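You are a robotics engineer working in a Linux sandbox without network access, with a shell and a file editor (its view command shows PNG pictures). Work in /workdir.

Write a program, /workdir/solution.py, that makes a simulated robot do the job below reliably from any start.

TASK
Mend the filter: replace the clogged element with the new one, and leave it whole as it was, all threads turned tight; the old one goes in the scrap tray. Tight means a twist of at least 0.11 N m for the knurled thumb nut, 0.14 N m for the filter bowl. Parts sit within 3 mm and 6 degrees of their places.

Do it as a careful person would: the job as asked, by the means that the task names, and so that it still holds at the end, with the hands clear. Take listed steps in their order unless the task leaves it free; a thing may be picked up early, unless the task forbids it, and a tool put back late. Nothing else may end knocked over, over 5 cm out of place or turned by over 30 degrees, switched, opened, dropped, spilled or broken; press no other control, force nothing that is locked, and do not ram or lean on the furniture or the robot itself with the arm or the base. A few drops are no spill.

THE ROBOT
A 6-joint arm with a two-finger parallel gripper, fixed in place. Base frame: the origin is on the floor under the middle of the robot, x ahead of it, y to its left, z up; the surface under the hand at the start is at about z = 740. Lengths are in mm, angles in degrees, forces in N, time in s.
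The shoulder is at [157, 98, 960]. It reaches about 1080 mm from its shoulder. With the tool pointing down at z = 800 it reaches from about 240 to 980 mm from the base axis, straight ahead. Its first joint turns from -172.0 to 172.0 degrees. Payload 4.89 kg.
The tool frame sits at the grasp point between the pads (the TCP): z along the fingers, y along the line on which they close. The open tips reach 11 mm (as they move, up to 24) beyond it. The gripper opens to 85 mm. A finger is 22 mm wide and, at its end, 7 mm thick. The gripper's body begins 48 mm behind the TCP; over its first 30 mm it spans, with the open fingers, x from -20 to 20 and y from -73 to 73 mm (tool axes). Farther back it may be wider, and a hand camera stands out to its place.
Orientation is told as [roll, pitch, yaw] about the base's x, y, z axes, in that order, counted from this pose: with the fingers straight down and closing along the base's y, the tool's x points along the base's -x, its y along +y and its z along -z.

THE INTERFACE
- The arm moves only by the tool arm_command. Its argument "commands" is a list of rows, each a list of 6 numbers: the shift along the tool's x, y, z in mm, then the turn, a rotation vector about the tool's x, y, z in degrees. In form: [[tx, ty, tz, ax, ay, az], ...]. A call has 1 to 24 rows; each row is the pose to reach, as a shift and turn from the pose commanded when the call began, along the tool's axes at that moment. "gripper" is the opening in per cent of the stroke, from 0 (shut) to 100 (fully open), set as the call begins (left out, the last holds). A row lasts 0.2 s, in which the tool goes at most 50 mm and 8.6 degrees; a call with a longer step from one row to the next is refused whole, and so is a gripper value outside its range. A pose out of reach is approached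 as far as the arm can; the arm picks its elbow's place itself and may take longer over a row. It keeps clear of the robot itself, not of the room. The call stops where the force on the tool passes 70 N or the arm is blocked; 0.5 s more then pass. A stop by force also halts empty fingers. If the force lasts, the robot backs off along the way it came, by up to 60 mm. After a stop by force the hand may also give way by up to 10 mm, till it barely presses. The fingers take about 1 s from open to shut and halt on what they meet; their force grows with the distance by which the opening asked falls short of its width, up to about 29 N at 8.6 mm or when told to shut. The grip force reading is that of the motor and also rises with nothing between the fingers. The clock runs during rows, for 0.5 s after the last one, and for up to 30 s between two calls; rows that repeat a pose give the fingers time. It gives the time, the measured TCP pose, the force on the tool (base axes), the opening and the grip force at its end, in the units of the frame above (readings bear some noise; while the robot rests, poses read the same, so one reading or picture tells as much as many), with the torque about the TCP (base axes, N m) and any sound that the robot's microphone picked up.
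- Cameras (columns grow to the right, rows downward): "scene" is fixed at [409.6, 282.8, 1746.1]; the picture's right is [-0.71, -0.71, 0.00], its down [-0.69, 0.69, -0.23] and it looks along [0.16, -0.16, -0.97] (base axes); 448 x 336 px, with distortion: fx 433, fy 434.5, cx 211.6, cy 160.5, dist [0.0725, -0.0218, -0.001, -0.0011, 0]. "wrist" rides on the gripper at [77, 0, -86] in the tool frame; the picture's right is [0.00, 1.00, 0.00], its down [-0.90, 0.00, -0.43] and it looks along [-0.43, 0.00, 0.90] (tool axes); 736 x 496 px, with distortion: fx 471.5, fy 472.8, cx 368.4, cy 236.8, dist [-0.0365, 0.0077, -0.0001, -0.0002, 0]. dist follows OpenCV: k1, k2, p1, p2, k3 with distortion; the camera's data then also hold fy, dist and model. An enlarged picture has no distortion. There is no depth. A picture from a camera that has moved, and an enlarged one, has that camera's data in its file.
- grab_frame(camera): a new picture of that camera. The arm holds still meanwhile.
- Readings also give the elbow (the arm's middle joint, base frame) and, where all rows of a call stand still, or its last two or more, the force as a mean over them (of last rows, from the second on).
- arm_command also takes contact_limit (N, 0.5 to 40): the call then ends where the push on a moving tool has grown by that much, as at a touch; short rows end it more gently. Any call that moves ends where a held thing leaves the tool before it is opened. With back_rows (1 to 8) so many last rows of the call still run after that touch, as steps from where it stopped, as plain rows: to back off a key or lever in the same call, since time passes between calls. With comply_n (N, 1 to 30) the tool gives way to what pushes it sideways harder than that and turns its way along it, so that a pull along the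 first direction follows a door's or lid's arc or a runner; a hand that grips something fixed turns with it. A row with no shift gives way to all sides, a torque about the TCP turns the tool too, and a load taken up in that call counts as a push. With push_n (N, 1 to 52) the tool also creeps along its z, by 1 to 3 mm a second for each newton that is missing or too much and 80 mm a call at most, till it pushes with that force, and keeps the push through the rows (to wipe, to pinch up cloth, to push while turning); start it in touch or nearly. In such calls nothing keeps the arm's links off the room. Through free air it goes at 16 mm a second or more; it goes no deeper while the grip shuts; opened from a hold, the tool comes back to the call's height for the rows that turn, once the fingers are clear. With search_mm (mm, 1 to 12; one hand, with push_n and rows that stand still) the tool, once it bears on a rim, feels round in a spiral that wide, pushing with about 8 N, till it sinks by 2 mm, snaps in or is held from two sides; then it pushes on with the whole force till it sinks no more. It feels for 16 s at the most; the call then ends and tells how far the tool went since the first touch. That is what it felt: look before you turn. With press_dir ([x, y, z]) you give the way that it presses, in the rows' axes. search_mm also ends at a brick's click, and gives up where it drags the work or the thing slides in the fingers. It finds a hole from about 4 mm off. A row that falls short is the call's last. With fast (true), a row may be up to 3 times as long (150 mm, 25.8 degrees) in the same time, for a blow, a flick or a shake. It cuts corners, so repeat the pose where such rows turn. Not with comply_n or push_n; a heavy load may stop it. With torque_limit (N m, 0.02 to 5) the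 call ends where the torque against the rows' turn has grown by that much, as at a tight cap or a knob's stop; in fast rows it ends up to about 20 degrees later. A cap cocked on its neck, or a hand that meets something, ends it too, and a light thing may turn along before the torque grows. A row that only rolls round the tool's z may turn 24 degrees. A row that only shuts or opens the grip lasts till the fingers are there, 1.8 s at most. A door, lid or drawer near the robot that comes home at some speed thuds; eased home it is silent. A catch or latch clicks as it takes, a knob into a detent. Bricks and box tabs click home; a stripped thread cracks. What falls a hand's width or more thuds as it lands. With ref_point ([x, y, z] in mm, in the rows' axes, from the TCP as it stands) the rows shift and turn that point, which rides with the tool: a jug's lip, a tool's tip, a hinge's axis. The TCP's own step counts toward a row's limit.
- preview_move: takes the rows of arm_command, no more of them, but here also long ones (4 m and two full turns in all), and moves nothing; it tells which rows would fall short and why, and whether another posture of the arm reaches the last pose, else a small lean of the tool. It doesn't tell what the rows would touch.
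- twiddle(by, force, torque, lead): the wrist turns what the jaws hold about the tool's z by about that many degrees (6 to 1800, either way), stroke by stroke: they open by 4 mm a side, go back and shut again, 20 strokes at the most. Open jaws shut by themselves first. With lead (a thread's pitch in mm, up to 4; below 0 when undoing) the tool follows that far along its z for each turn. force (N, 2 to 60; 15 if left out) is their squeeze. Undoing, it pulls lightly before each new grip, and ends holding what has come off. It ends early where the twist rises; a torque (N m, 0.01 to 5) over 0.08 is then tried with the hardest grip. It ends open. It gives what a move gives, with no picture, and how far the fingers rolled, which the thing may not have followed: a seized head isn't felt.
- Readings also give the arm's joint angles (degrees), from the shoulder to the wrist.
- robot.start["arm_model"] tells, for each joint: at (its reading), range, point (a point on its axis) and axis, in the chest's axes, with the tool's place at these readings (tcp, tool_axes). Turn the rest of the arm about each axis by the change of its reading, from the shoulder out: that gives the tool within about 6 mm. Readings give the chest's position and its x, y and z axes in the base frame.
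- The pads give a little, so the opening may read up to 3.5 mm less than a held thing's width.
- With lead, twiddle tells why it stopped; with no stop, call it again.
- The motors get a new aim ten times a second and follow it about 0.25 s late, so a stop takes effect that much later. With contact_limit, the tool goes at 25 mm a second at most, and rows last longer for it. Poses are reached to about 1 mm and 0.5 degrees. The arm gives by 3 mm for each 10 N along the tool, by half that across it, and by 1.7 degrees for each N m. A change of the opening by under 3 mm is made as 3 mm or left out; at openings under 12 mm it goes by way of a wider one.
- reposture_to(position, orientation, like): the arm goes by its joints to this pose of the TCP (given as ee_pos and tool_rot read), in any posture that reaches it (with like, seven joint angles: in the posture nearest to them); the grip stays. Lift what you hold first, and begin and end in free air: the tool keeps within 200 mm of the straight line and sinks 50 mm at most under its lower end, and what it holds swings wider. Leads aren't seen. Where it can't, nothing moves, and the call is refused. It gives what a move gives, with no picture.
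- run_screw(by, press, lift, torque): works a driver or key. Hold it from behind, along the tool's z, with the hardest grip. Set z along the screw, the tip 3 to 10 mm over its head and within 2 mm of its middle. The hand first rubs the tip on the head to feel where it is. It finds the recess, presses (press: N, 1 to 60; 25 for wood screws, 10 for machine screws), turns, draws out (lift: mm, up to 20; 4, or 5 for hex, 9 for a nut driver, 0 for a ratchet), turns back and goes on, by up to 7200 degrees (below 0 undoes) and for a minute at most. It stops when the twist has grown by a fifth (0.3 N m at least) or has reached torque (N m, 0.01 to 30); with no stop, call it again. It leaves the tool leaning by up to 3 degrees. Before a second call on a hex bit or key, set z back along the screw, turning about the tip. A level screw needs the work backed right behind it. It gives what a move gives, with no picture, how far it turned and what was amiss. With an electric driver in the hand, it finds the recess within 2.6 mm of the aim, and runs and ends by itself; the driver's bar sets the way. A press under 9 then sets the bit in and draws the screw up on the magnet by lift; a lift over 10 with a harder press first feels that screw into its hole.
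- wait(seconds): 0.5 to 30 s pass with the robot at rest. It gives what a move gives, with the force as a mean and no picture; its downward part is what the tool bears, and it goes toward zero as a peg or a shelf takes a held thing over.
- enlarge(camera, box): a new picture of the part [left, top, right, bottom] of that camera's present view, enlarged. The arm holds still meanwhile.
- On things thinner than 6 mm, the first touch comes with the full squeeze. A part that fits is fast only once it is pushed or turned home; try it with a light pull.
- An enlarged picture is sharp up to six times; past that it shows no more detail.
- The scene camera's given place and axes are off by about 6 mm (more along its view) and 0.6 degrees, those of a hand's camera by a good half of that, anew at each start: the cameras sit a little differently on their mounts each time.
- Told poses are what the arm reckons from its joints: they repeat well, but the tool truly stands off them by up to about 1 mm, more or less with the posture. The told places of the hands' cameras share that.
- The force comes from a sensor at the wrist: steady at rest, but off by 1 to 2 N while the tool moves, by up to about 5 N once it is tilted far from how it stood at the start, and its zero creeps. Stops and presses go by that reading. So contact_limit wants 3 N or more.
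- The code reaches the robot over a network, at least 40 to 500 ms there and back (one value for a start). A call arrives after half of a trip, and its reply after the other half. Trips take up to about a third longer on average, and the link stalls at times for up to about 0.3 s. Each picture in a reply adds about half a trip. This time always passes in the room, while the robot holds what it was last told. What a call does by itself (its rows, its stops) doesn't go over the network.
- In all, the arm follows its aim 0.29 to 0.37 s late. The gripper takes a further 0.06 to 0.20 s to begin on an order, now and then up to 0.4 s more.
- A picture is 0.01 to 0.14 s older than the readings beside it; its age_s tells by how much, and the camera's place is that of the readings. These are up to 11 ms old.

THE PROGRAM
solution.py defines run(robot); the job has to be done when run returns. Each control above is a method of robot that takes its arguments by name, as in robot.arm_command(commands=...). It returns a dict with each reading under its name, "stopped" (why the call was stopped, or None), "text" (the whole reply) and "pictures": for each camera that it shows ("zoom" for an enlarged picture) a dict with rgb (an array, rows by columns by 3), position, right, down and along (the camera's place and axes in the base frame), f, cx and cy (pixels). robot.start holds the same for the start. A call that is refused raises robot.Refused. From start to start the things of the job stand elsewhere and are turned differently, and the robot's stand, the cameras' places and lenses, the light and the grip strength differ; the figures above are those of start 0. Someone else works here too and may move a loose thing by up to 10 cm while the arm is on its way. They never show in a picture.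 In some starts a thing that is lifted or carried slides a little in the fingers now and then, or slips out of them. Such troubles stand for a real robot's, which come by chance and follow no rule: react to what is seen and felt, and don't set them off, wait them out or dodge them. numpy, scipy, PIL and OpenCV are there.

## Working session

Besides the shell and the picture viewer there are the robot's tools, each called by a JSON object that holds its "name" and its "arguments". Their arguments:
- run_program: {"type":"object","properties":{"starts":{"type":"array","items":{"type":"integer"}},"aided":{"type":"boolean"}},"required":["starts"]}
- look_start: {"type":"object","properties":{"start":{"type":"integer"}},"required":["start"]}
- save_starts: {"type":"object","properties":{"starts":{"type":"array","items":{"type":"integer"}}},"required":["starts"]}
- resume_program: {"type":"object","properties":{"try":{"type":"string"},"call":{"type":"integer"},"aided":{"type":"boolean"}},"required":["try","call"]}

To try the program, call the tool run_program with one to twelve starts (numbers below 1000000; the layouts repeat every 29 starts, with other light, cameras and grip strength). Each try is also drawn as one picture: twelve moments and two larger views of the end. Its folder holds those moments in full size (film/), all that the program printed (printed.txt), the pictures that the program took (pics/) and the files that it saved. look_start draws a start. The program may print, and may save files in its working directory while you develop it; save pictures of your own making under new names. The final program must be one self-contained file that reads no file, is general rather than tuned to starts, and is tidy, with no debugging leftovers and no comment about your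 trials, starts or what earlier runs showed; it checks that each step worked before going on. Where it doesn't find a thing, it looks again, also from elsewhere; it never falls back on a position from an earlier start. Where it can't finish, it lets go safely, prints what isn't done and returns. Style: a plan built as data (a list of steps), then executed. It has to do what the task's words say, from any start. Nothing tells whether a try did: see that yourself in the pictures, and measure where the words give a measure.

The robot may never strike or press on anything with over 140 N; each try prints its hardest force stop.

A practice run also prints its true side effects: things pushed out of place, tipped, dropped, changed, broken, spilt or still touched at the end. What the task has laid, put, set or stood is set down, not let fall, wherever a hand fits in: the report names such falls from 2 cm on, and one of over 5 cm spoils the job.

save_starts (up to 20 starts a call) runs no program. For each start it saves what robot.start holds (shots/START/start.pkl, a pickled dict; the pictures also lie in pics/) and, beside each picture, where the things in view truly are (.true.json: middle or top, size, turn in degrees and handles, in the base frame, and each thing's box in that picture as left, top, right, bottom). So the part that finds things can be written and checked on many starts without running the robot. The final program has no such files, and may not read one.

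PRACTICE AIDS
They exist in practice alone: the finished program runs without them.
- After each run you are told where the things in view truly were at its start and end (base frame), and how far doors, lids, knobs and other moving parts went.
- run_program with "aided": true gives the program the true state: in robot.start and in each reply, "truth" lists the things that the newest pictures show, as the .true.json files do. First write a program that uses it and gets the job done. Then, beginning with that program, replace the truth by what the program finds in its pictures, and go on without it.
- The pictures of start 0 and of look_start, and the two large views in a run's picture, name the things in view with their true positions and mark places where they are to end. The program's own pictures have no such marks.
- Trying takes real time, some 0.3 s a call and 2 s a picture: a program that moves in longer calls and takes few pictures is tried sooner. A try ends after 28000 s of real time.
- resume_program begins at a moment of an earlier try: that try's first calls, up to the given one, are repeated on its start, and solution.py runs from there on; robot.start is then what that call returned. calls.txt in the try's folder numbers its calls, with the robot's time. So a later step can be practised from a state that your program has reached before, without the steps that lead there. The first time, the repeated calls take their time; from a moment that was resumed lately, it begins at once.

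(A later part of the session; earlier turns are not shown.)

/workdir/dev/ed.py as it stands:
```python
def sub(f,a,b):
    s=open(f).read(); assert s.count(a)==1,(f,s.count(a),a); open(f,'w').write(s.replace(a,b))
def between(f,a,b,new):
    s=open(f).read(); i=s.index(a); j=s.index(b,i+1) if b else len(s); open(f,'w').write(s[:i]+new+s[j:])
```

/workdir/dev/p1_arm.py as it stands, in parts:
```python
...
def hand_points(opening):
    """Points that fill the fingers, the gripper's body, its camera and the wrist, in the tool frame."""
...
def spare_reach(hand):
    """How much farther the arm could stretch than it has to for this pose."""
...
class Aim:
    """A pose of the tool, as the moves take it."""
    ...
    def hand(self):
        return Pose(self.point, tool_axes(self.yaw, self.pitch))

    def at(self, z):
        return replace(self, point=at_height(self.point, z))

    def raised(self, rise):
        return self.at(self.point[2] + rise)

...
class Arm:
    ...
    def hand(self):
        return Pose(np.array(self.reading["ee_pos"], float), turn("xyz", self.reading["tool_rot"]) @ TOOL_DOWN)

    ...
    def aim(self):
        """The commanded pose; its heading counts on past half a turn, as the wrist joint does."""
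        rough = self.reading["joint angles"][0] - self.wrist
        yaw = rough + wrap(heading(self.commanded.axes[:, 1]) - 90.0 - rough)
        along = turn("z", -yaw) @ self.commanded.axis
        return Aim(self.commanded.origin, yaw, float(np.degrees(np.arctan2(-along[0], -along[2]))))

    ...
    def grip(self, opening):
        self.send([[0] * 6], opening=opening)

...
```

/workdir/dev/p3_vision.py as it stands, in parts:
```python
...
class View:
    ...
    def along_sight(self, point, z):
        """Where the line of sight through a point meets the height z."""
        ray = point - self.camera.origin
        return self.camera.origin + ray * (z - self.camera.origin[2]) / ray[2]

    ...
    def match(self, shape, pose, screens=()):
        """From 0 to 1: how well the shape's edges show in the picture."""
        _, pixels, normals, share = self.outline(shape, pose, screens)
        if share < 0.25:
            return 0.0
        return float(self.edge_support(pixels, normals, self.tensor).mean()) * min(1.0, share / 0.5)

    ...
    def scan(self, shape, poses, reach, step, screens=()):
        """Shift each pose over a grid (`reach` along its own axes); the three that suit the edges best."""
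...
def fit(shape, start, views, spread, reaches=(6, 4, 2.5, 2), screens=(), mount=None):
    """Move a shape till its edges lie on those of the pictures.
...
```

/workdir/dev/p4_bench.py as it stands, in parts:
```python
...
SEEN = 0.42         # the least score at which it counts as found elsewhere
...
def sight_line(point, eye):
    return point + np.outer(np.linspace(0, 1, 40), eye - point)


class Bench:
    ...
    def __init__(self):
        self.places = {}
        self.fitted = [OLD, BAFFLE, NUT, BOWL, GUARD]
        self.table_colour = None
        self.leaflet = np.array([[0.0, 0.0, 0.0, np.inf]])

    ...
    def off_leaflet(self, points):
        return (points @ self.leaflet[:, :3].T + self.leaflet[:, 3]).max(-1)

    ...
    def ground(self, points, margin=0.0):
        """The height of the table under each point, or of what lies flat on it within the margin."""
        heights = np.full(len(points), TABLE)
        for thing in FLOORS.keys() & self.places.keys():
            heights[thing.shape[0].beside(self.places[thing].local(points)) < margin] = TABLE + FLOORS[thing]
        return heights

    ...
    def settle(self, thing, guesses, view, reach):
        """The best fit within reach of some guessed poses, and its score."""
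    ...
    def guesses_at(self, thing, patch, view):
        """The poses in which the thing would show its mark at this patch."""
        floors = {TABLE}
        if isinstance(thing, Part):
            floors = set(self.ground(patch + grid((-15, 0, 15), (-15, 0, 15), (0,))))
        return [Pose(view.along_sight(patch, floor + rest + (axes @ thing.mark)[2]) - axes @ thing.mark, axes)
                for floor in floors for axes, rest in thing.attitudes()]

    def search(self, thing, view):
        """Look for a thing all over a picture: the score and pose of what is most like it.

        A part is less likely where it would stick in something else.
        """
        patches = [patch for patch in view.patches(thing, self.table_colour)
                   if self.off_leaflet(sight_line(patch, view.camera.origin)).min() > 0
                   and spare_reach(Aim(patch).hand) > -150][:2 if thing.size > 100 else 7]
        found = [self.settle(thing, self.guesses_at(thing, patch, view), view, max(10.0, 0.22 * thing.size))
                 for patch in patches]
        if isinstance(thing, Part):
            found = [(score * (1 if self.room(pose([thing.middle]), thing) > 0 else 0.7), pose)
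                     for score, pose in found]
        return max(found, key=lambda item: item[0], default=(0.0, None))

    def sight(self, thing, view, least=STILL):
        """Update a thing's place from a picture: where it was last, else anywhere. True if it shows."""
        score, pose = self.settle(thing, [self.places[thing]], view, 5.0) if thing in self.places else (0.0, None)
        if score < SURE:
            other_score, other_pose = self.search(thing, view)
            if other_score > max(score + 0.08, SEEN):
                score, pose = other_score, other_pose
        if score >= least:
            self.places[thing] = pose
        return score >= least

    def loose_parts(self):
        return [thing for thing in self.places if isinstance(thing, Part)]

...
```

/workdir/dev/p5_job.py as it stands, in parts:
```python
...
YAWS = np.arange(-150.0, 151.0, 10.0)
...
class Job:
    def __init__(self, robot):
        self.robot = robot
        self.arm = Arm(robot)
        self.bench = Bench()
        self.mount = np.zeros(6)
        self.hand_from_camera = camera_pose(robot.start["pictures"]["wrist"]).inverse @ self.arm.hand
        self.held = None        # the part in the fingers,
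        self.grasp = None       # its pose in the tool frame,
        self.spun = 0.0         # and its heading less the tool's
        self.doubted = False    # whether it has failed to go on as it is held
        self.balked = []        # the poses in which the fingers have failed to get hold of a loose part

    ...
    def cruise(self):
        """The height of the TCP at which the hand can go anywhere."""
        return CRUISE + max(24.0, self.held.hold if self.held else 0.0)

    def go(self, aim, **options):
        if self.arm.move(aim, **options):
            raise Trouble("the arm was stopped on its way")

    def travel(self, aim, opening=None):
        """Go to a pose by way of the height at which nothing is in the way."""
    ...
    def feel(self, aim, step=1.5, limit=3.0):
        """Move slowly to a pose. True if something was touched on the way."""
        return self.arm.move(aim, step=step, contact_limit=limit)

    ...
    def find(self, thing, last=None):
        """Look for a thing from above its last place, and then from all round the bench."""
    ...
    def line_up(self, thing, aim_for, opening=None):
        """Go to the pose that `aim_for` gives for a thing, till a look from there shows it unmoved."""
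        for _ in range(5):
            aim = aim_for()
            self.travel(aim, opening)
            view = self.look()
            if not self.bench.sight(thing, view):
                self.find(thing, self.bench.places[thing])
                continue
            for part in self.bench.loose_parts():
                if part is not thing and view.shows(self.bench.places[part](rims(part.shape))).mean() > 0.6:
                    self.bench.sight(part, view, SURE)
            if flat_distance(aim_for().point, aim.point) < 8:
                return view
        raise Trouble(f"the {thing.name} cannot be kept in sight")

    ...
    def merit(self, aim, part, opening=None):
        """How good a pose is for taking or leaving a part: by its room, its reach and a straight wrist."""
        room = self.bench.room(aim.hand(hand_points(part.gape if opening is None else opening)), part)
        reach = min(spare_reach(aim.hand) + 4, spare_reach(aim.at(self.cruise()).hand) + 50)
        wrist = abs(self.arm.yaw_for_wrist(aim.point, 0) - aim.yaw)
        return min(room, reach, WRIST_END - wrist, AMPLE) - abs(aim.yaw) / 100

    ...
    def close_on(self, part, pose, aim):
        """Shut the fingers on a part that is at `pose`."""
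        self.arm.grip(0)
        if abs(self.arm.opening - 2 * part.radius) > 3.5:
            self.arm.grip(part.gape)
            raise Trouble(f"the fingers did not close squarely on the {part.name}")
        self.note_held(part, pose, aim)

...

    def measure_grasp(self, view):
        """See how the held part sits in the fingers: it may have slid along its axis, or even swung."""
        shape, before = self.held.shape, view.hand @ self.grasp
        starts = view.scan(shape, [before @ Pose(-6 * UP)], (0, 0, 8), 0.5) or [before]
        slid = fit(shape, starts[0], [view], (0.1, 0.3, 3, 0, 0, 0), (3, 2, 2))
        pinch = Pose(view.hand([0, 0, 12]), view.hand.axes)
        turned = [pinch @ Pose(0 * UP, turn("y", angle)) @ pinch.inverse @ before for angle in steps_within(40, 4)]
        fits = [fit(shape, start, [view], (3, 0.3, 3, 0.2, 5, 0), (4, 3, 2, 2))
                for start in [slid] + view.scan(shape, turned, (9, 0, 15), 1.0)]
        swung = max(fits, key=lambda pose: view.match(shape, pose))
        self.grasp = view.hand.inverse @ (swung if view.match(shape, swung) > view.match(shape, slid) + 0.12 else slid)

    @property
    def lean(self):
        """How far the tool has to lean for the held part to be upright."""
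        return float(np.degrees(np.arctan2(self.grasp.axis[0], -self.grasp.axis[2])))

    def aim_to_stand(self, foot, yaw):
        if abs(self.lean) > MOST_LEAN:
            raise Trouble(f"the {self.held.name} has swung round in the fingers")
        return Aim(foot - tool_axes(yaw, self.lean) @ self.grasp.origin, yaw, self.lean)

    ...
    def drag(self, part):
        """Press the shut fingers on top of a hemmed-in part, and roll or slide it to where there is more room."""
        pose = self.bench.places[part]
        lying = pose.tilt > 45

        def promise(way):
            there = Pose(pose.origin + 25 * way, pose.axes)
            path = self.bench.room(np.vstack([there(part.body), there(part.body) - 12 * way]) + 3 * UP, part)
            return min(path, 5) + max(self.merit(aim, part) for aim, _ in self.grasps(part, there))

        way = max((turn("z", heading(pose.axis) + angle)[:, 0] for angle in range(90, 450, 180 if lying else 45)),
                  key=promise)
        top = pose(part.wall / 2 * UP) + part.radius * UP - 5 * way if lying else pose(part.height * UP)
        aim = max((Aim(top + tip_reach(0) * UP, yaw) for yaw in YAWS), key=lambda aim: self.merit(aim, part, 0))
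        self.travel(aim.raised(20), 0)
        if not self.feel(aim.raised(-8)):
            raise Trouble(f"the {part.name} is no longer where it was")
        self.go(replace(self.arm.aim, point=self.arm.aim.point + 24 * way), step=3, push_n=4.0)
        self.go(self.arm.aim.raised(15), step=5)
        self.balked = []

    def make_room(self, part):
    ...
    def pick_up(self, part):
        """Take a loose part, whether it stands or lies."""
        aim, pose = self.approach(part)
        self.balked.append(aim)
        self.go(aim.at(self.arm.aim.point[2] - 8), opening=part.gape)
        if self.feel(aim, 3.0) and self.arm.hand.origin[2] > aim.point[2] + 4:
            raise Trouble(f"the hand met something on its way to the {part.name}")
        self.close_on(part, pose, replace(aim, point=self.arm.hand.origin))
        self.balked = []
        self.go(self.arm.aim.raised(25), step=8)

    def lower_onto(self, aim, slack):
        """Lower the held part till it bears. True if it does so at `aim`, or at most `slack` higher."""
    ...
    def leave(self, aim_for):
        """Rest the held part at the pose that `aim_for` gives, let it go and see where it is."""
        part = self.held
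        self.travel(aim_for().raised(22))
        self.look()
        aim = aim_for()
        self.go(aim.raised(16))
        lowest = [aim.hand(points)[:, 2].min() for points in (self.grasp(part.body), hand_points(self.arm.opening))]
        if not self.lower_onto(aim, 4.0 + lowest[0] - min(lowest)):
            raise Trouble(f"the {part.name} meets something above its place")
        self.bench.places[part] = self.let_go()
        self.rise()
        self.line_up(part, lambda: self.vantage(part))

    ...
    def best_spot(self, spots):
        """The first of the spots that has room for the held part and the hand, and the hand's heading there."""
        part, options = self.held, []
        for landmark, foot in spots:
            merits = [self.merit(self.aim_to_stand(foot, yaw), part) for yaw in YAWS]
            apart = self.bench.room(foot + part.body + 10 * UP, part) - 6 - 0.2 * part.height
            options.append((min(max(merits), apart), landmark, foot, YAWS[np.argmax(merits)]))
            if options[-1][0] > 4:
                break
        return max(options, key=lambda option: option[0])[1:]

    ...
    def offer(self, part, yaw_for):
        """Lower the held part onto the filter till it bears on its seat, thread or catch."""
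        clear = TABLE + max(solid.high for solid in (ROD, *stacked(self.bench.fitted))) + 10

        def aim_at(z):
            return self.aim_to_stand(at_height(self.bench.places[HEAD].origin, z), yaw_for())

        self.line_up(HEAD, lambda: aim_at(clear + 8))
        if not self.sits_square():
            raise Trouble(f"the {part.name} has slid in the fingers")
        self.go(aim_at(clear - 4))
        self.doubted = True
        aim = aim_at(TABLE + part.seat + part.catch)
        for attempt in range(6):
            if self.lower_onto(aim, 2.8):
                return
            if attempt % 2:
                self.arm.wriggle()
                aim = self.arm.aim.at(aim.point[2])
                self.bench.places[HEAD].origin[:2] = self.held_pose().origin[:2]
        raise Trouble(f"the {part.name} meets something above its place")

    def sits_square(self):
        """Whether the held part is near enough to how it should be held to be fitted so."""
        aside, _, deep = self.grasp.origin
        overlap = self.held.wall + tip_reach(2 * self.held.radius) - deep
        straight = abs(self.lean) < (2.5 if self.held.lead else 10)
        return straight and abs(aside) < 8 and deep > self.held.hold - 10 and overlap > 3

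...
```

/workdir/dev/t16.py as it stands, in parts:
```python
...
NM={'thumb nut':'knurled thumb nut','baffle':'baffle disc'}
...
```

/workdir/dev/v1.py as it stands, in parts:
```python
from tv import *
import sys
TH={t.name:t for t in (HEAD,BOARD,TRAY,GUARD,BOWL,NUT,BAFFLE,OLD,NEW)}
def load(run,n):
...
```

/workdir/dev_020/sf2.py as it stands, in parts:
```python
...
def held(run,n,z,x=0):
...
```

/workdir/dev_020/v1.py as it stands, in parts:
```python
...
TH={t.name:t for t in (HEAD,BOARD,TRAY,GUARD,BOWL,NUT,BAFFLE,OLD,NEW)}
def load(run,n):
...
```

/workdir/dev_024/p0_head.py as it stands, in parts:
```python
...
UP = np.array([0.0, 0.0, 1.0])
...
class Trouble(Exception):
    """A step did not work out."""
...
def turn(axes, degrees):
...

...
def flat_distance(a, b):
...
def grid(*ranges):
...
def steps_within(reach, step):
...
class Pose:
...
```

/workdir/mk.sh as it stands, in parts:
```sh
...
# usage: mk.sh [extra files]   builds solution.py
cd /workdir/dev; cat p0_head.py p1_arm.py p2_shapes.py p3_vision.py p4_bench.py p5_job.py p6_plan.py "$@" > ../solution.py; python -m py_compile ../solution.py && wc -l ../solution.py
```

```bash
cd /workdir; cp -r dev dev_025; cd dev; cat > e1.py <<'EOF'
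from ed import *
J='p5_job.py'; B='p4_bench.py'
# 1: swept fingers, width check
sub(J,'''        room = self.bench.room(aim.hand(hand_points(part.gape if opening is None else opening)), part)
''','''        openings = (part.gape, 2 * part.radius) if opening is None else (opening,)
        room = self.bench.room(aim.hand(np.vstack([hand_points(width) for width in openings])), part)
''')
sub(J,'''        if abs(self.arm.opening - 2 * part.radius) > 3.5:
            self.arm.grip(part.gape)
            raise Trouble(f"the fingers did not''','''        if not -3.5 < self.arm.opening - 2 * part.radius < 2.0:
            self.arm.grip(part.gape)
            raise Trouble(f"the fingers did not''')
# 2, 6: drag
sub(J,'''        self.travel(aim.raised(20), 0)
        if not self.feel(aim.raised(-8)):
            raise Trouble(f"the {part.name} is no longer where it was")
        self.go(replace(self.arm.aim, point=self.arm.aim.point + 24 * way), step=3, push_n=4.0)
        self.go(self.arm.aim.raised(15), step=5)
        self.balked = []
''','''        if self.merit(aim, part, 0) < -3:
            self.bench.mirages.append(pose(part.middle))
            raise Trouble(f"the {part.name} cannot be got at")
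        self.travel(aim.at(self.cruise()), 0)
        if self.feel(aim.raised(10), 5.0) or not self.feel(aim.raised(-8)):
            self.bench.mirages.append(pose(part.middle))
            raise Trouble(f"the {part.name} is not where it seemed to be")
        self.go(replace(self.arm.aim, point=self.arm.aim.point + 24 * way), step=3, push_n=4.0)
        self.go(self.arm.aim.raised(15), step=5)
        self.balked = []
        self.find(part, pose)
''')
# 3: mirages
sub(B,'''        self.table_colour = None
''','''        self.mirages = []       # places where a lost part seemed to be, but was not
        self.table_colour = None
''')
between(B,'    def search(self, thing, view):','    def sight(','''    def likelihood(self, thing, pose):
        """A part is less likely where it would stick in something else, or where it has been sought in vain."""
        if not isinstance(thing, Part):
            return 1.0
        middle = pose(thing.middle)
        doubts = sum(flat_distance(middle, mirage) < 25 for mirage in self.mirages)
        return 0.6 ** (doubts + (self.room(middle[None], thing) < 0))

    def search(self, thing, view):
        """Look for a thing all over a picture: the score and pose of what is most like it."""
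        patches = [patch for patch in view.patches(thing, self.table_colour)
                   if self.off_leaflet(sight_line(patch, view.camera.origin)).min() > 0
                   and spare_reach(Aim(patch).hand) > -150][:2 if thing.size > 100 else 7]
        found = [self.settle(thing, self.guesses_at(thing, patch, view), view, max(10.0, 0.22 * thing.size))
                 for patch in patches]
        return max(((score * self.likelihood(thing, pose), pose) for score, pose in found),
                   key=lambda item: item[0], default=(0.0, None))

''')
sub(J,'''            if not self.bench.sight(thing, view):
                self.find(thing, self.bench.places[thing])
''','''            if not self.bench.sight(thing, view):
                if isinstance(thing, Part):
                    self.bench.mirages.append(self.bench.places[thing](thing.middle))
                self.find(thing, self.bench.places[thing])
''')
sub(J,'''        self.close_on(part, pose, replace(aim, point=self.arm.hand.origin))
        self.balked = []
''','''        self.close_on(part, pose, replace(aim, point=self.arm.hand.origin))
        self.balked, self.bench.mirages = [], []
''')
# 4: re-grasp within reach
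sub(J,'''            options.append((min(max(merits), apart), landmark, foot, YAWS[np.argmax(merits)]))
''','''            near = spare_reach(Aim(foot + part.hold * UP).hand) + 4
            options.append((min(max(merits), apart, near), landmark, foot, YAWS[np.argmax(merits)]))
''')
# 5: tops of standing parts
sub(B,'''            floors = set(self.ground(patch + grid((-15, 0, 15), (-15, 0, 15), (0,))))
''','''            floors = set(self.ground(patch + grid((-15, 0, 15), (-15, 0, 15), (0,))))
            for other in self.loose_parts():
                top = self.places[other](other.height * UP)
                if other.radius > thing.radius and flat_distance(view.along_sight(patch, top[2]), top) < other.radius:
                    floors.add(top[2])
''')
# doubted as soon as it is offered
sub(J,'''        if not self.sits_square():
            raise Trouble(f"the {part.name} has slid in the fingers")
        self.go(aim_at(clear - 4))
        self.doubted = True
''','''        self.doubted = True
        if not self.sits_square():
            raise Trouble(f"the {part.name} has slid in the fingers")
        self.go(aim_at(clear - 4))
''')
EOF
python e1.py; grep -h "measure_grasp" ../runs/023_*/log.txt | awk '{print $3,$4, $NF}' | sed 's/ -\?[0-9.]* / /' | awk '{k=$1; if (NF==3) k=$1" "$2; v=$NF; n[k]++; s[k]+=v; if(!(k in m)||v<m[k])m[k]=v; if (v<0.5) l[k]++} END{for(k in n) print k,n[k],s[k]/n[k],m[k],l[k]}'; grep -h "measure_grasp" ../runs/02[345]_*/log.txt | awk '$NF<0.55' | sed 's/^ *//' | sort | uniq | head -80
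```

```text
new element 37 0.784595 0.63 
thumb nut 36 0.762222 0.61 
baffle 37 0.785946 0.67 
clogged element 24 0.78375 0.66 
bowl guard 37 0.825405 0.66 
filter bowl 44 0.692727 0.59 
< measure_grasp bowl guard -0.18 0.41 82.94 lean -0.08 match 0.23
< measure_grasp bowl guard -0.19 0.28 82.34 lean -0.07 match 0.22
< measure_grasp bowl guard -0.19 0.34 82.68 lean -0.07 match 0.24
< measure_grasp bowl guard -0.19 0.53 83.61 lean -0.08 match 0.23
< measure_grasp bowl guard -0.21 0.12 68.78 lean -0.07 match 0.24
< measure_grasp bowl guard -0.33 -0.04 69.32 lean -0.00 match 0.26
< measure_grasp bowl guard -0.33 -0.05 76.60 lean 0.00 match 0.22
< measure_grasp bowl guard -0.33 -0.14 75.19 lean 0.00 match 0.22
< measure_grasp bowl guard -0.33 -0.27 83.76 lean 0.00 match 0.23
< measure_grasp bowl guard -0.33 -0.31 97.05 lean 0.00 match 0.23
< measure_grasp bowl guard -0.48 0.04 76.98 lean 0.00 match 0.11
< measure_grasp bowl guard -2.53 0.06 82.71 lean -0.49 match 0.52
< measure_grasp bowl guard -2.53 0.17 82.70 lean -0.49 match 0.53
< measure_grasp bowl guard -28.12 0.10 72.38 lean 28.52 match 0.48
< measure_grasp bowl guard 0.24 -0.48 76.75 lean -0.08 match 0.34
< measure_grasp bowl guard 2.49 0.07 91.77 lean -0.75 match 0.39
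< measure_grasp bowl guard 2.49 0.13 91.72 lean -0.75 match 0.37
< measure_grasp bowl guard 2.50 0.06 91.74 lean -0.75 match 0.39
< measure_grasp bowl guard 2.50 0.12 91.73 lean -0.75 match 0.40
< measure_grasp bowl guard 2.50 0.13 91.72 lean -0.75 match 0.41
< measure_grasp bowl guard 2.50 0.13 91.75 lean -0.75 match 0.47
< measure_grasp bowl guard 2.50 0.13 91.77 lean -0.75 match 0.36
< measure_grasp bowl guard 2.50 0.14 91.75 lean -0.75 match 0.39
< measure_grasp bowl guard 2.50 0.17 91.75 lean -0.75 match 0.40
< measure_grasp clogged element 16.25 -0.18 16.93 lean -39.21 match 0.53
< measure_grasp clogged element 16.26 -0.19 16.95 lean -39.21 match 0.53
< measure_grasp clogged element 16.28 -0.17 16.97 lean -39.21 match 0.50
< measure_grasp clogged element 16.29 -0.19 16.99 lean -39.20 match 0.50
< measure_grasp clogged element 16.39 -0.19 17.10 lean -39.21 match 0.54
< measure_grasp filter bowl -2.67 -0.67 89.45 lean -4.13 match 0.41
< measure_grasp filter bowl -2.67 -0.74 89.51 lean -4.13 match 0.41
< measure_grasp filter bowl -57.83 0.10 53.62 lean 49.65 match 0.53
< measure_grasp filter bowl -57.86 0.20 53.64 lean 49.65 match 0.47
< measure_grasp filter bowl -8.91 -0.73 88.17 lean 0.51 match 0.52
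< measure_grasp filter bowl -8.92 -0.77 88.26 lean 0.51 match 0.49
< measure_grasp filter bowl 0.05 0.08 63.07 lean -0.03 match 0.49
< measure_grasp filter bowl 0.07 0.12 63.29 lean -0.03 match 0.48
< measure_grasp filter bowl 0.38 -0.74 78.96 lean 0.06 match 0.28
< measure_grasp filter bowl 0.39 -0.08 80.72 lean 0.06 match 0.26
< measure_grasp filter bowl 0.39 -0.74 78.96 lean 0.06 match 0.28
< measure_grasp filter bowl 0.40 -0.12 81.04 lean 0.06 match 0.23
< measure_grasp filter bowl 0.40 -0.14 80.66 lean 0.06 match 0.23
< measure_grasp filter bowl 0.40 -0.40 78.89 lean 0.06 match 0.21
< measure_grasp filter bowl 0.40 -0.58 78.92 lean 0.06 match 0.25
< measure_grasp filter bowl 31.14 0.08 8.66 lean -90.08 match 0.52
```

```bash
cd /workdir/dev; cat t16.py t15.py; ls ../runs/025_start1/snap_04[5-9]* ../runs/025_start1/snap_05[0-3]* ../runs/025_start1/snap_4[01]*
```

```text
from v1 import *
import time
NM={'thumb nut':'knurled thumb nut','baffle':'baffle disc'}
def bench_of(v):
    st=v.d['state']; b=Bench(); b.places={TH[n]:Pose(np.array(p[0]),np.array(p[1])) for n,p in st['places'].items()}
    b.fitted=[TH[n] for n in st['fitted']]; b.table_colour=np.array(st['white']); b.leaflet=np.array(st['leaflet']); return b
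def true_pose(v,part,b):
    t=v.d['T'].get(NM.get(part.name,part.name)); c=np.array(t['centre'],float)
    opts=[]
    for k in (0,90,180,270):
        ax=turn('yz',[t['tilt'],t['yaw']+k]); p=Pose(c-ax@part.middle,ax)
        p=fit(part.shape,p,[v],(1,1,1,1,1,0)); opts.append((v.match(part.shape,p),k,p))
    return max(opts,key=lambda o:o[0])
if __name__=='__main__':
  for r in sys.argv[1:]:
    fs=sorted(glob.glob(f'../runs/024_start{r}/snap_*bowl_find*'))[:11]
    for f in fs:
        n=int(f.split('snap_')[1][:3]); v=load(f'024_start{r}',n); b=bench_of(v); b.places.pop(BOWL,None)
        m,k,p=true_pose(v,BOWL,b)
        if v.shows(p(rims(BOWL.shape))).mean()<0.8: continue
        ps=v.patches(BOWL,b.table_colour); stem=v.along_sight(p(BOWL.mark),TABLE+20)
        d=np.linalg.norm(ps-stem,axis=1) if len(ps) else np.array([999]); t=time.time(); s,q=b.search(BOWL,v)
        print(r,n,f'match {m:.2f} k{k} score {b.score(BOWL,p,v):.2f} patch rank {d.argmin()}/{len(ps)} d {d.min():.0f} | found {s:.2f}', None if q is None else f'err {np.linalg.norm(q(BOWL.middle)-p(BOWL.middle)):.0f} tilt {q.tilt:.0f}', f'{time.time()-t:.1f}s')
from v1 import *
def full(run,n,z=1): 
    v=load(run,n); return crop(v,0,0,736,496,z)
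if __name__=='__main__':
    sheet([full('024_start'+a.split(':')[0],int(a.split(':')[1])) if a.count(':')==1 else full(a.split(':')[0]+'_start'+a.split(':')[1],int(a.split(':')[2])) for a in sys.argv[1:]],3,width=2200)
../runs/025_start1/snap_047_park-guard_line_up.pkl
../runs/025_start1/snap_049_park-guard_leave.pkl
../runs/025_start1/snap_053_park-guard_lower_onto.pkl
../runs/025_start1/snap_400_put_on-bowl_approach.pkl
../runs/025_start1/snap_409_put_on-bowl_line_up.pkl
../runs/025_start1/snap_413_put_on-bowl_line_up.pkl
../runs/025_start1/snap_415_put_on-bowl_leave.pkl
../runs/025_start1/snap_418_put_on-bowl_lower_onto.pkl
```

```bash
cd /workdir/dev; cat > e2.py <<'EOF'
from ed import *
J='p5_job.py'
between(J,'    def measure_grasp(self, view):','    @property\n    def lean','''    def measure_grasp(self, view):
        """See how the held part sits in the fingers: it may have slid along its axis, or even swung."""
        shape, before = self.held.shape, view.hand @ self.grasp
        starts = view.scan(shape, [before @ Pose(-6 * UP)], (0, 0, 8), 0.5) or [before]
        pose = fit(shape, starts[0], [view], (0.1, 0.3, 3, 0, 0, 0), (3, 2, 2))
        pinch = Pose(view.hand([0, 0, 12]), view.hand.axes)
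        turned = [pinch @ Pose(0 * UP, turn("y", angle)) @ pinch.inverse @ before for angle in steps_within(40, 4)]
        for reach, spread in (((9, 0, 15), (3, 0.3, 3, 0.2, 5, 0)), ((12, 3, 33), (3, 3, 3, 5, 5, 0))):
            starts = [pose] + view.scan(shape, turned, reach, reach[2] / 15)
            swung = max((fit(shape, start, [view], spread, (4, 3, 2, 2)) for start in starts),
                        key=lambda fitted: view.match(shape, fitted))
            if view.match(shape, swung) > view.match(shape, pose) + 0.12:
                pose = swung
            self.plain = view.match(shape, pose) > SEEN
            if self.plain:
                break
        self.grasp = view.hand.inverse @ pose

''')
sub(J,'''        self.doubted = False    # whether it has failed to go on as it is held
''','''        self.plain = True       # whether the last look has shown plainly how it is held
        self.doubted = False    # whether it has failed to go on as it is held
''')
sub(J,'''        self.doubted = False
        self.arm.held_width''','''        self.plain, self.doubted = True, False
        self.arm.held_width''')
sub(J,'''        straight = abs(self.lean) < (2.5 if self.held.lead else 10)
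        return straight and''','''        straight = 180 - self.grasp.tilt < (2.5 if self.held.lead else 10)
        return self.plain and straight and''')
sub(J,'''        if not self.lower_onto(aim, 4.0 + lowest[0] - min(lowest)):''','''        if not self.lower_onto(aim, (6.0 if self.plain else 20.0) + lowest[0] - min(lowest)):''')
EOF
python e2.py; ../mk.sh spy.py; cat v1.py | head -40; cat > t18.py <<'EOF'
from t16 import *
class J0: pass
for spec in sys.argv[1:]:
    run,n=spec.split(':'); v=load(run,int(n)); st=v.d['state']
    j=J0(); j.held=TH[st['held']]; j.grasp=Pose(np.array(st['grasp'][0]),np.array(st['grasp'][1]))
    t=v.d['T'][NM.get(j.held.name,j.held.name)]
    t0=time.time(); Job.measure_grasp(j,v); p=v.hand@j.grasp
    print(spec,j.held.name,np.round(j.grasp.origin,1),'tilt',round(180-j.grasp.tilt,1),'plain',j.plain,round(v.match(j.held.shape,p),2),'mid',np.round(p(j.held.middle)),t['centre'],t['tilt'],round(time.time()-t0,1))
EOF
python t18.py 025_start1:47 025_start1:49 025_start1:409 025_start1:413 025_start1:415; ls ../runs/025_start15/snap_* | head -80 | tr '\n' ' ' | sed 's/..\/runs\/025_start15\/snap_//g'; grep -n "match 0.[123]" ../runs/025_start15/log.txt | head
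```

```text
1619 ../solution.py
from tv import *
import sys
TH={t.name:t for t in (HEAD,BOARD,TRAY,GUARD,BOWL,NUT,BAFFLE,OLD,NEW)}
def load(run,n):
    d=snap(glob.glob(f'../runs/{run}/snap_{n:03d}*')[0]); st=d['state']
    pic=d['pic']; hand=camera_pose(pic)@Pose(*st['hfc'])
    v=View(pic,np.array(st['mount']),hand,d['w']); v.d=d; return v
def crop(v,x0,y0,x1,y1,z=2,gain=True):
    im=v.d['pic']['rgb'][y0:y1,x0:x1].astype(np.float32)
    if gain: im=(im*min(2.0,230/np.percentile(im,99))).clip(0,255)
    return cv2.resize(im.astype(np.uint8),None,fx=z,fy=z,interpolation=cv2.INTER_CUBIC)
if __name__=='__main__':
    run=sys.argv[1]
    sheet([crop(load(run,int(n)),188,100,548,496,2) for n in sys.argv[2:]],3,width=2000)
025_start1:47 bowl guard [-0.1 -3.9 94. ] tilt 3.1 plain True 0.56 mid [730. 507. 905.] [730.0, 505.0, 905.0] 5 0.3
025_start1:49 bowl guard [ 2.5  0.1 91.7] tilt 1.8 plain True 0.47 mid [727. 519. 801.] [729.0, 516.0, 799.0] 5 0.1
025_start1:409 filter bowl [ 0.4 -0.1 80.7] tilt 0.6 plain False 0.26 mid [707. 168. 908.] [698.0, 168.0, 899.0] 4 0.4
025_start1:413 filter bowl [-8.9  0.5 89.7] tilt 1.9 plain False 0.37 mid [698. 425. 916.] [698.0, 427.0, 916.0] 4 0.4
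025_start1:415 filter bowl [-8.   1.3 89.4] tilt 1.9 plain False 0.39 mid [697. 425. 814.] [697.0, 426.0, 814.0] 4 0.4
003_survey-_survey.pkl 005_survey-_survey.pkl 007_measure_filter-_line_up.pkl 009_measure_filter-_measure_filter.pkl 012_measure_filter-_measure_filter.pkl 014_measure_filter-_measure_filter.pkl 016_park-guard_line_up.pkl 027_park-guard_line_up.pkl 029_park-guard_leave.pkl 032_park-guard_lower_onto.pkl 036_park-guard_line_up.pkl 038_park-guard_leave.pkl 045_park-guard_line_up.pkl 047_park-guard_line_up.pkl 050_park-bowl_line_up.pkl 052_park-bowl_line_up.pkl 073_park-bowl_line_up.pkl 075_park-bowl_leave.pkl 082_park-bowl_line_up.pkl 085_park-nut_line_up.pkl 127_park-nut_line_up.pkl 129_park-nut_leave.pkl 136_park-nut_line_up.pkl 139_park-baffle_line_up.pkl 146_park-baffle_line_up.pkl 148_park-baffle_leave.pkl 155_park-baffle_line_up.pkl 158_scrap-clogged_line_up.pkl 165_scrap-clogged_line_up.pkl 167_scrap-clogged_leave.pkl 174_scrap-clogged_line_up.pkl 176_scrap-clogged_line_up.pkl 178_put_on-new_line_up.pkl 180_put_on-new_approach.pkl 191_put_on-new_line_up.pkl 194_put_on-new_find.pkl 196_put_on-new_line_up.pkl 199_put_on-new_approach.pkl 207_put_on-new_line_up.pkl 210_put_on-new_leave.pkl 217_put_on-new_line_up.pkl 219_put_on-new_line_up.pkl 222_put_on-new_approach.pkl 231_put_on-new_line_up.pkl 238_put_on-new_line_up.pkl 240_put_on-baffle_line_up.pkl 243_put_on-baffle_approach.pkl 252_put_on-baffle_line_up.pkl 255_put_on-baffle_lower_onto.pkl 261_put_on-baffle_line_up.pkl 263_put_on-nut_line_up.pkl 266_put_on-nut_approach.pkl 278_put_on-nut_find.pkl 280_put_on-nut_line_up.pkl 282_put_on-nut_approach.pkl 291_put_on-nut_line_up.pkl 326_put_on-nut_line_up.pkl 328_put_on-bowl_line_up.pkl 330_put_on-bowl_approach.pkl 339_put_on-bowl_line_up.pkl 344_put_on-bowl_lower_onto.pkl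 369_put_on-bowl_line_up.pkl 371_put_on-guard_line_up.pkl 373_put_on-guard_approach.pkl 381_put_on-guard_line_up.pkl 395_put_on-guard_line_up.pkl 70:   < measure_grasp bowl guard -0.33 -0.04 69.32 lean -0.00 match 0.26
76:   < measure_grasp bowl guard -0.33 -0.05 76.60 lean 0.00 match 0.22
82:   < measure_grasp bowl guard -0.33 -0.14 75.19 lean 0.00 match 0.22
93:   < measure_grasp bowl guard -0.33 -0.27 83.76 lean 0.00 match 0.23
99:   < measure_grasp bowl guard -0.33 -0.31 97.05 lean 0.00 match 0.23
```

{"name": "run_program", "arguments": {"starts": [100,101,102,103,104,105,106,107,108,109,110,111], "aided": true}}

```text
start 100: the program ran to its end; ended at 886 s after 361 calls; force stops 0; side effects: none; picture: runs/026_start100/film.png
truly, at the start (base frame, mm): filter head middle [760.0, 70.0, 796.0], turned -156.0 degrees; new element middle [769.0, 242.0, 754.0], turned 59.0 degrees; baffle disc middle [760.0, 70.0, 839.0], turned -156.0 degrees; filter bowl middle [760.0, 70.0, 833.0], turned -156.0 degrees; bowl guard middle [760.0, 70.0, 828.0], turned -156.0 degrees; clogged element middle [760.0, 70.0, 815.0], turned -156.0 degrees; scrap tray top [667.0, -82.0, 744.0], turned -101.0 degrees; scrap tray middle [667.0, -82.0, 752.0], turned -101.0 degrees
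truly, at the end (base frame, mm): filter head middle [757.0, 71.0, 796.0], turned -154.0 degrees; new element middle [758.0, 71.0, 815.0], turned 145.0 degrees; knurled thumb nut middle [757.0, 71.0, 851.0], turned -84.0 degrees; filter bowl middle [757.0, 71.0, 833.0], turned 89.0 degrees; bowl guard middle [757.0, 71.0, 828.0], turned -154.0 degrees; clogged element middle [665.0, -82.0, 763.0], turned -159.0 degrees; scrap tray top [667.0, -82.0, 744.0], turned -101.0 degrees; scrap tray middle [667.0, -82.0, 752.0], turned -101.0 degrees
screw the thumb nut tight: it slipped out of the fingers
The filter is mended.

start 101: the program ran to its end; ended at 710 s after 338 calls; force stops 0; side effects: none; picture: runs/026_start101/film.png
truly, at the start (base frame, mm): filter head middle [547.0, 214.0, 796.0], turned -102.0 degrees; new element middle [658.0, 360.0, 773.0], turned 148.0 degrees; filter bowl middle [547.0, 214.0, 833.0], turned -102.0 degrees; bowl guard middle [547.0, 214.0, 828.0], turned -102.0 degrees; scrap tray top [593.0, 6.0, 744.0], turned -92.0 degrees; scrap tray middle [593.0, 6.0, 752.0], turned -92.0 degrees
truly, at the end (base frame, mm): filter head middle [547.0, 214.0, 796.0], turned -102.0 degrees; new element middle [548.0, 214.0, 815.0], turned 108.0 degrees; knurled thumb nut middle [547.0, 214.0, 851.0], turned -35.0 degrees; filter bowl middle [547.0, 214.0, 833.0], turned 143.0 degrees; bowl guard middle [547.0, 214.0, 828.0], turned -102.0 degrees; clogged element middle [592.0, 6.0, 763.0], turned -102.0 degrees; scrap tray top [593.0, 6.0, 744.0], turned -92.0 degrees; scrap tray middle [593.0, 6.0, 752.0], turned -92.0 degrees; air filter leaflet middle [898.0, 165.0, 873.0], turned -81.0 degrees
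The filter is mended.

start 102: the program ran to its end; ended at 673 s after 320 calls; force stops 0; side effects: none; picture: runs/026_start102/film.png
truly, at the start (base frame, mm): filter head middle [698.0, 205.0, 796.0], turned -145.0 degrees; new element middle [737.0, 415.0, 759.0], turned 25.0 degrees; filter bowl middle [698.0, 205.0, 833.0], turned -145.0 degrees; bowl guard middle [698.0, 205.0, 828.0], turned -145.0 degrees; clogged element middle [698.0, 205.0, 815.0], turned -145.0 degrees; scrap tray top [640.0, 45.0, 744.0], turned -90.0 degrees; scrap tray middle [640.0, 45.0, 752.0], turned -90.0 degrees
truly, at the end (base frame, mm): filter head middle [698.0, 205.0, 796.0], turned -145.0 degrees; new element middle [698.0, 204.0, 815.0], turned 85.0 degrees; knurled thumb nut middle [698.0, 205.0, 851.0], turned -70.0 degrees; filter bowl middle [698.0, 205.0, 833.0], turned 104.0 degrees; bowl guard middle [698.0, 205.0, 828.0], turned -145.0 degrees; clogged element middle [639.0, 45.0, 763.0], turned -144.0 degrees; scrap tray top [640.0, 45.0, 744.0], turned -90.0 degrees; scrap tray middle [640.0, 45.0, 752.0], turned -90.0 degrees
The filter is mended.

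start 103: the program ran to its end; ended at 726 s after 341 calls; force stops 0; side effects: none; picture: runs/026_start103/film.png
truly, at the start (base frame, mm): filter head middle [732.0, 244.0, 796.0], turned -74.0 degrees; new element middle [717.0, 379.0, 754.0], turned -16.0 degrees; filter bowl middle [732.0, 244.0, 833.0], turned -74.0 degrees; bowl guard middle [732.0, 244.0, 828.0], turned -74.0 degrees; scrap tray top [661.0, 66.0, 744.0], turned -101.0 degrees; scrap tray middle [661.0, 66.0, 752.0], turned -101.0 degrees
truly, at the end (base frame, mm): filter head middle [732.0, 244.0, 796.0], turned -74.0 degrees; new element middle [733.0, 244.0, 815.0], turned 103.0 degrees; filter bowl middle [732.0, 244.0, 833.0], turned 173.0 degrees; bowl guard middle [732.0, 244.0, 828.0], turned -74.0 degrees; clogged element middle [660.0, 67.0, 763.0], turned -73.0 degrees; scrap tray top [661.0, 66.0, 744.0], turned -101.0 degrees; scrap tray middle [661.0, 66.0, 752.0], turned -101.0 degrees
The filter is mended.

start 104: the program ran to its end; ended at 779 s after 340 calls; force stops 0; side effects: none; picture: runs/026_start104/film.png
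truly, at the start (base frame, mm): filter head middle [653.0, 126.0, 796.0], turned -83.0 degrees; new element middle [529.0, 338.0, 754.0], turned 73.0 degrees; filter bowl middle [653.0, 126.0, 833.0], turned -83.0 degrees; bowl guard middle [653.0, 126.0, 828.0], turned -83.0 degrees; scrap tray top [707.0, -77.0, 744.0], turned -102.0 degrees; scrap tray middle [707.0, -77.0, 752.0], turned -102.0 degrees
truly, at the end (base frame, mm): filter head middle [653.0, 126.0, 796.0], turned -84.0 degrees; knurled thumb nut middle [653.0, 126.0, 851.0], turned -14.0 degrees; filter bowl middle [653.0, 126.0, 833.0], turned 163.0 degrees; bowl guard middle [653.0, 126.0, 828.0], turned -87.0 degrees; clogged element middle [706.0, -76.0, 763.0], turned -84.0 degrees; scrap tray top [707.0, -77.0, 744.0], turned -102.0 degrees; scrap tray middle [707.0, -77.0, 752.0], turned -102.0 degrees
The filter is mended.

start 105: the program ran to its end; ended at 820 s after 365 calls; force stops 0; side effects: none; picture: runs/026_start105/film.png
truly, at the start (base frame, mm): filter head middle [656.0, 169.0, 796.0], turned -117.0 degrees; new element middle [635.0, 319.0, 773.0], turned -62.0 degrees; filter bowl middle [656.0, 169.0, 833.0], turned -117.0 degrees; bowl guard middle [656.0, 169.0, 828.0], turned -117.0 degrees; clogged element middle [656.0, 169.0, 815.0], turned -117.0 degrees; scrap tray top [584.0, -52.0, 744.0], turned -103.0 degrees; scrap tray middle [584.0, -52.0, 752.0], turned -103.0 degrees
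truly, at the end (base frame, mm): filter head middle [655.0, 170.0, 796.0], turned -117.0 degrees; new element middle [655.0, 170.0, 815.0], turned 80.0 degrees; knurled thumb nut middle [655.0, 170.0, 851.0], turned -46.0 degrees; filter bowl middle [655.0, 170.0, 833.0], turned 131.0 degrees; bowl guard middle [655.0, 170.0, 828.0], turned -115.0 degrees; clogged element middle [584.0, -51.0, 763.0], turned -117.0 degrees; scrap tray top [584.0, -52.0, 744.0], turned -103.0 degrees; scrap tray middle [584.0, -52.0, 752.0], turned -103.0 degrees; air filter leaflet middle [890.0, 157.0, 873.0], turned -87.0 degrees
stand the new element ready: it slipped out of the fingers
fit the new element: it slipped out of the fingers
The filter is mended.

start 106: the program ran to its end; ended at 768 s after 336 calls; force stops 0; side effects: none; picture: runs/026_start106/film.png
truly, at the start (base frame, mm): filter head middle [829.0, 191.0, 796.0], turned -114.0 degrees; new element middle [787.0, 349.0, 773.0], turned -112.0 degrees; baffle disc middle [829.0, 191.0, 839.0], turned -114.0 degrees; filter bowl middle [829.0, 191.0, 833.0], turned -114.0 degrees; bowl guard middle [829.0, 191.0, 828.0], turned -114.0 degrees; clogged element middle [829.0, 191.0, 815.0], turned -114.0 degrees
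truly, at the end (base frame, mm): filter head middle [829.0, 191.0, 796.0], turned -114.0 degrees; new element middle [828.0, 191.0, 815.0], turned -62.0 degrees; filter bowl middle [829.0, 191.0, 833.0], turned 135.0 degrees; bowl guard middle [829.0, 191.0, 828.0], turned -114.0 degrees; clogged element middle [772.0, 21.0, 763.0], turned -114.0 degrees; scrap tray top [773.0, 21.0, 744.0], turned -66.0 degrees; scrap tray middle [773.0, 21.0, 752.0], turned -66.0 degrees
truly, parts that move: white mailer left front ear turns from 90 (shut) to 0 (open) degrees: -0 at the start, -0 to -0 on the way, -0 at the end; white mailer front wall turns from 90 (shut) to 0 (open) degrees: 0 at the start, 0 to 0 on the way, 0 at the end; white mailer right front ear turns from 90 (shut) to 0 (open) degrees: -0 at the start, -0 to -0 on the way, -0 at the end
The filter is mended.

start 107: the program ran to its end; ended at 873 s after 402 calls; force stops 0; side effects: none; picture: runs/026_start107/film.png
truly, at the start (base frame, mm): filter head middle [611.0, 185.0, 796.0], turned -63.0 degrees; new element middle [673.0, 457.0, 773.0], turned -114.0 degrees; filter bowl middle [611.0, 185.0, 833.0], turned -63.0 degrees; bowl guard middle [611.0, 185.0, 828.0], turned -63.0 degrees; clogged element middle [611.0, 185.0, 815.0], turned -63.0 degrees; scrap tray top [687.0, 19.0, 744.0], turned -95.0 degrees; filter service board middle [670.0, 476.0, 747.0], turned -84.0 degrees
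truly, at the end (base frame, mm): filter head middle [611.0, 185.0, 796.0], turned -63.0 degrees; new element middle [611.0, 185.0, 815.0], turned -68.0 degrees; knurled thumb nut middle [611.0, 185.0, 851.0], turned 6.0 degrees; filter bowl middle [611.0, 185.0, 833.0], turned -98.0 degrees; bowl guard middle [611.0, 185.0, 828.0], turned 62.0 degrees; clogged element middle [686.0, 20.0, 763.0], turned -64.0 degrees; scrap tray top [687.0, 19.0, 744.0], turned -95.0 degrees; scrap tray middle [687.0, 19.0, 752.0], turned -95.0 degrees
pull off the guard: it slipped out of the fingers
pull off the guard: the bowl guard has swung round in the fingers
screw the bowl tight: it slipped out of the fingers
The filter is mended.

start 108: the program ran to its end; ended at 672 s after 345 calls; force stops 0; side effects: none; picture: runs/026_start108/film.png
truly, at the start (base frame, mm): filter head middle [689.0, 236.0, 796.0], turned -87.0 degrees; new element middle [627.0, 518.0, 754.0], turned 64.0 degrees; filter bowl middle [689.0, 236.0, 833.0], turned -87.0 degrees; bowl guard middle [689.0, 236.0, 828.0], turned -87.0 degrees; clogged element middle [689.0, 236.0, 815.0], turned -87.0 degrees; scrap tray top [697.0, 69.0, 744.0], turned -82.0 degrees; scrap tray middle [697.0, 69.0, 752.0], turned -82.0 degrees
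truly, at the end (base frame, mm): filter head middle [689.0, 236.0, 796.0], turned -87.0 degrees; filter bowl middle [689.0, 236.0, 833.0], turned 160.0 degrees; bowl guard middle [689.0, 236.0, 828.0], turned -86.0 degrees; clogged element middle [699.0, 70.0, 763.0], turned -87.0 degrees; scrap tray top [697.0, 69.0, 744.0], turned -82.0 degrees; scrap tray middle [697.0, 69.0, 752.0], turned -82.0 degrees
The filter is mended.

start 109: the program ran to its end; ended at 786 s after 354 calls; force stops 0; side effects: none; picture: runs/026_start109/film.png
truly, at the start (base frame, mm): filter head middle [699.0, 305.0, 796.0], turned -134.0 degrees; new element middle [666.0, 567.0, 773.0], turned 111.0 degrees; filter bowl middle [699.0, 305.0, 833.0], turned -134.0 degrees; bowl guard middle [699.0, 305.0, 828.0], turned -134.0 degrees; clogged element middle [699.0, 305.0, 815.0], turned -134.0 degrees; scrap tray top [684.0, 139.0, 744.0], turned -107.0 degrees; scrap tray middle [684.0, 139.0, 752.0], turned -107.0 degrees
truly, at the end (base frame, mm): filter head middle [699.0, 305.0, 796.0], turned -134.0 degrees; new element middle [699.0, 305.0, 815.0], turned 150.0 degrees; filter bowl middle [699.0, 305.0, 833.0], turned 109.0 degrees; bowl guard middle [699.0, 305.0, 828.0], turned -133.0 degrees; clogged element middle [683.0, 139.0, 763.0], turned -133.0 degrees; scrap tray top [684.0, 139.0, 744.0], turned -107.0 degrees; scrap tray middle [684.0, 139.0, 752.0], turned -107.0 degrees
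lift off the baffle: it slipped out of the fingers
The filter is mended.

start 110: the program ran to its end; ended at 818 s after 377 calls; force stops 0; side effects: none; picture: runs/026_start110/film.png
truly, at the start (base frame, mm): filter head middle [694.0, 282.0, 796.0], turned -108.0 degrees; new element middle [663.0, 442.0, 773.0], turned -162.0 degrees; filter bowl middle [694.0, 282.0, 833.0], turned -108.0 degrees; bowl guard middle [694.0, 282.0, 828.0], turned -108.0 degrees; scrap tray top [728.0, 99.0, 744.0], turned -82.0 degrees; scrap tray middle [728.0, 99.0, 752.0], turned -82.0 degrees
truly, at the end (base frame, mm): filter head middle [693.0, 282.0, 796.0], turned -108.0 degrees; new element middle [693.0, 282.0, 815.0], turned 148.0 degrees; filter bowl middle [693.0, 282.0, 833.0], turned 138.0 degrees; bowl guard middle [693.0, 282.0, 828.0], turned -111.0 degrees; clogged element middle [729.0, 102.0, 763.0], turned -109.0 degrees; scrap tray top [728.0, 99.0, 744.0], turned -82.0 degrees; scrap tray middle [728.0, 99.0, 752.0], turned -82.0 degrees
lift off the baffle: it slipped out of the fingers
The filter is mended.

start 111: the program ran to its end; ended at 740 s after 337 calls; force stops 0; side effects: none; picture: runs/026_start111/film.png
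truly, at the start (base frame, mm): filter head middle [812.0, 264.0, 796.0], turned -106.0 degrees; new element middle [646.0, 403.0, 754.0], turned 87.0 degrees; filter bowl middle [812.0, 264.0, 833.0], turned -106.0 degrees; bowl guard middle [812.0, 264.0, 828.0], turned -106.0 degrees; scrap tray top [713.0, 100.0, 744.0], turned -91.0 degrees
truly, at the end (base frame, mm): filter head middle [812.0, 264.0, 796.0], turned -106.0 degrees; new element middle [812.0, 264.0, 815.0], turned 32.0 degrees; filter bowl middle [812.0, 264.0, 833.0], turned 141.0 degrees; bowl guard middle [812.0, 264.0, 828.0], turned -107.0 degrees; clogged element middle [713.0, 100.0, 763.0], turned -106.0 degrees; scrap tray top [713.0, 100.0, 744.0], turned -91.0 degrees; scrap tray middle [713.0, 100.0, 752.0], turned -91.0 degrees
The filter is mended.
```

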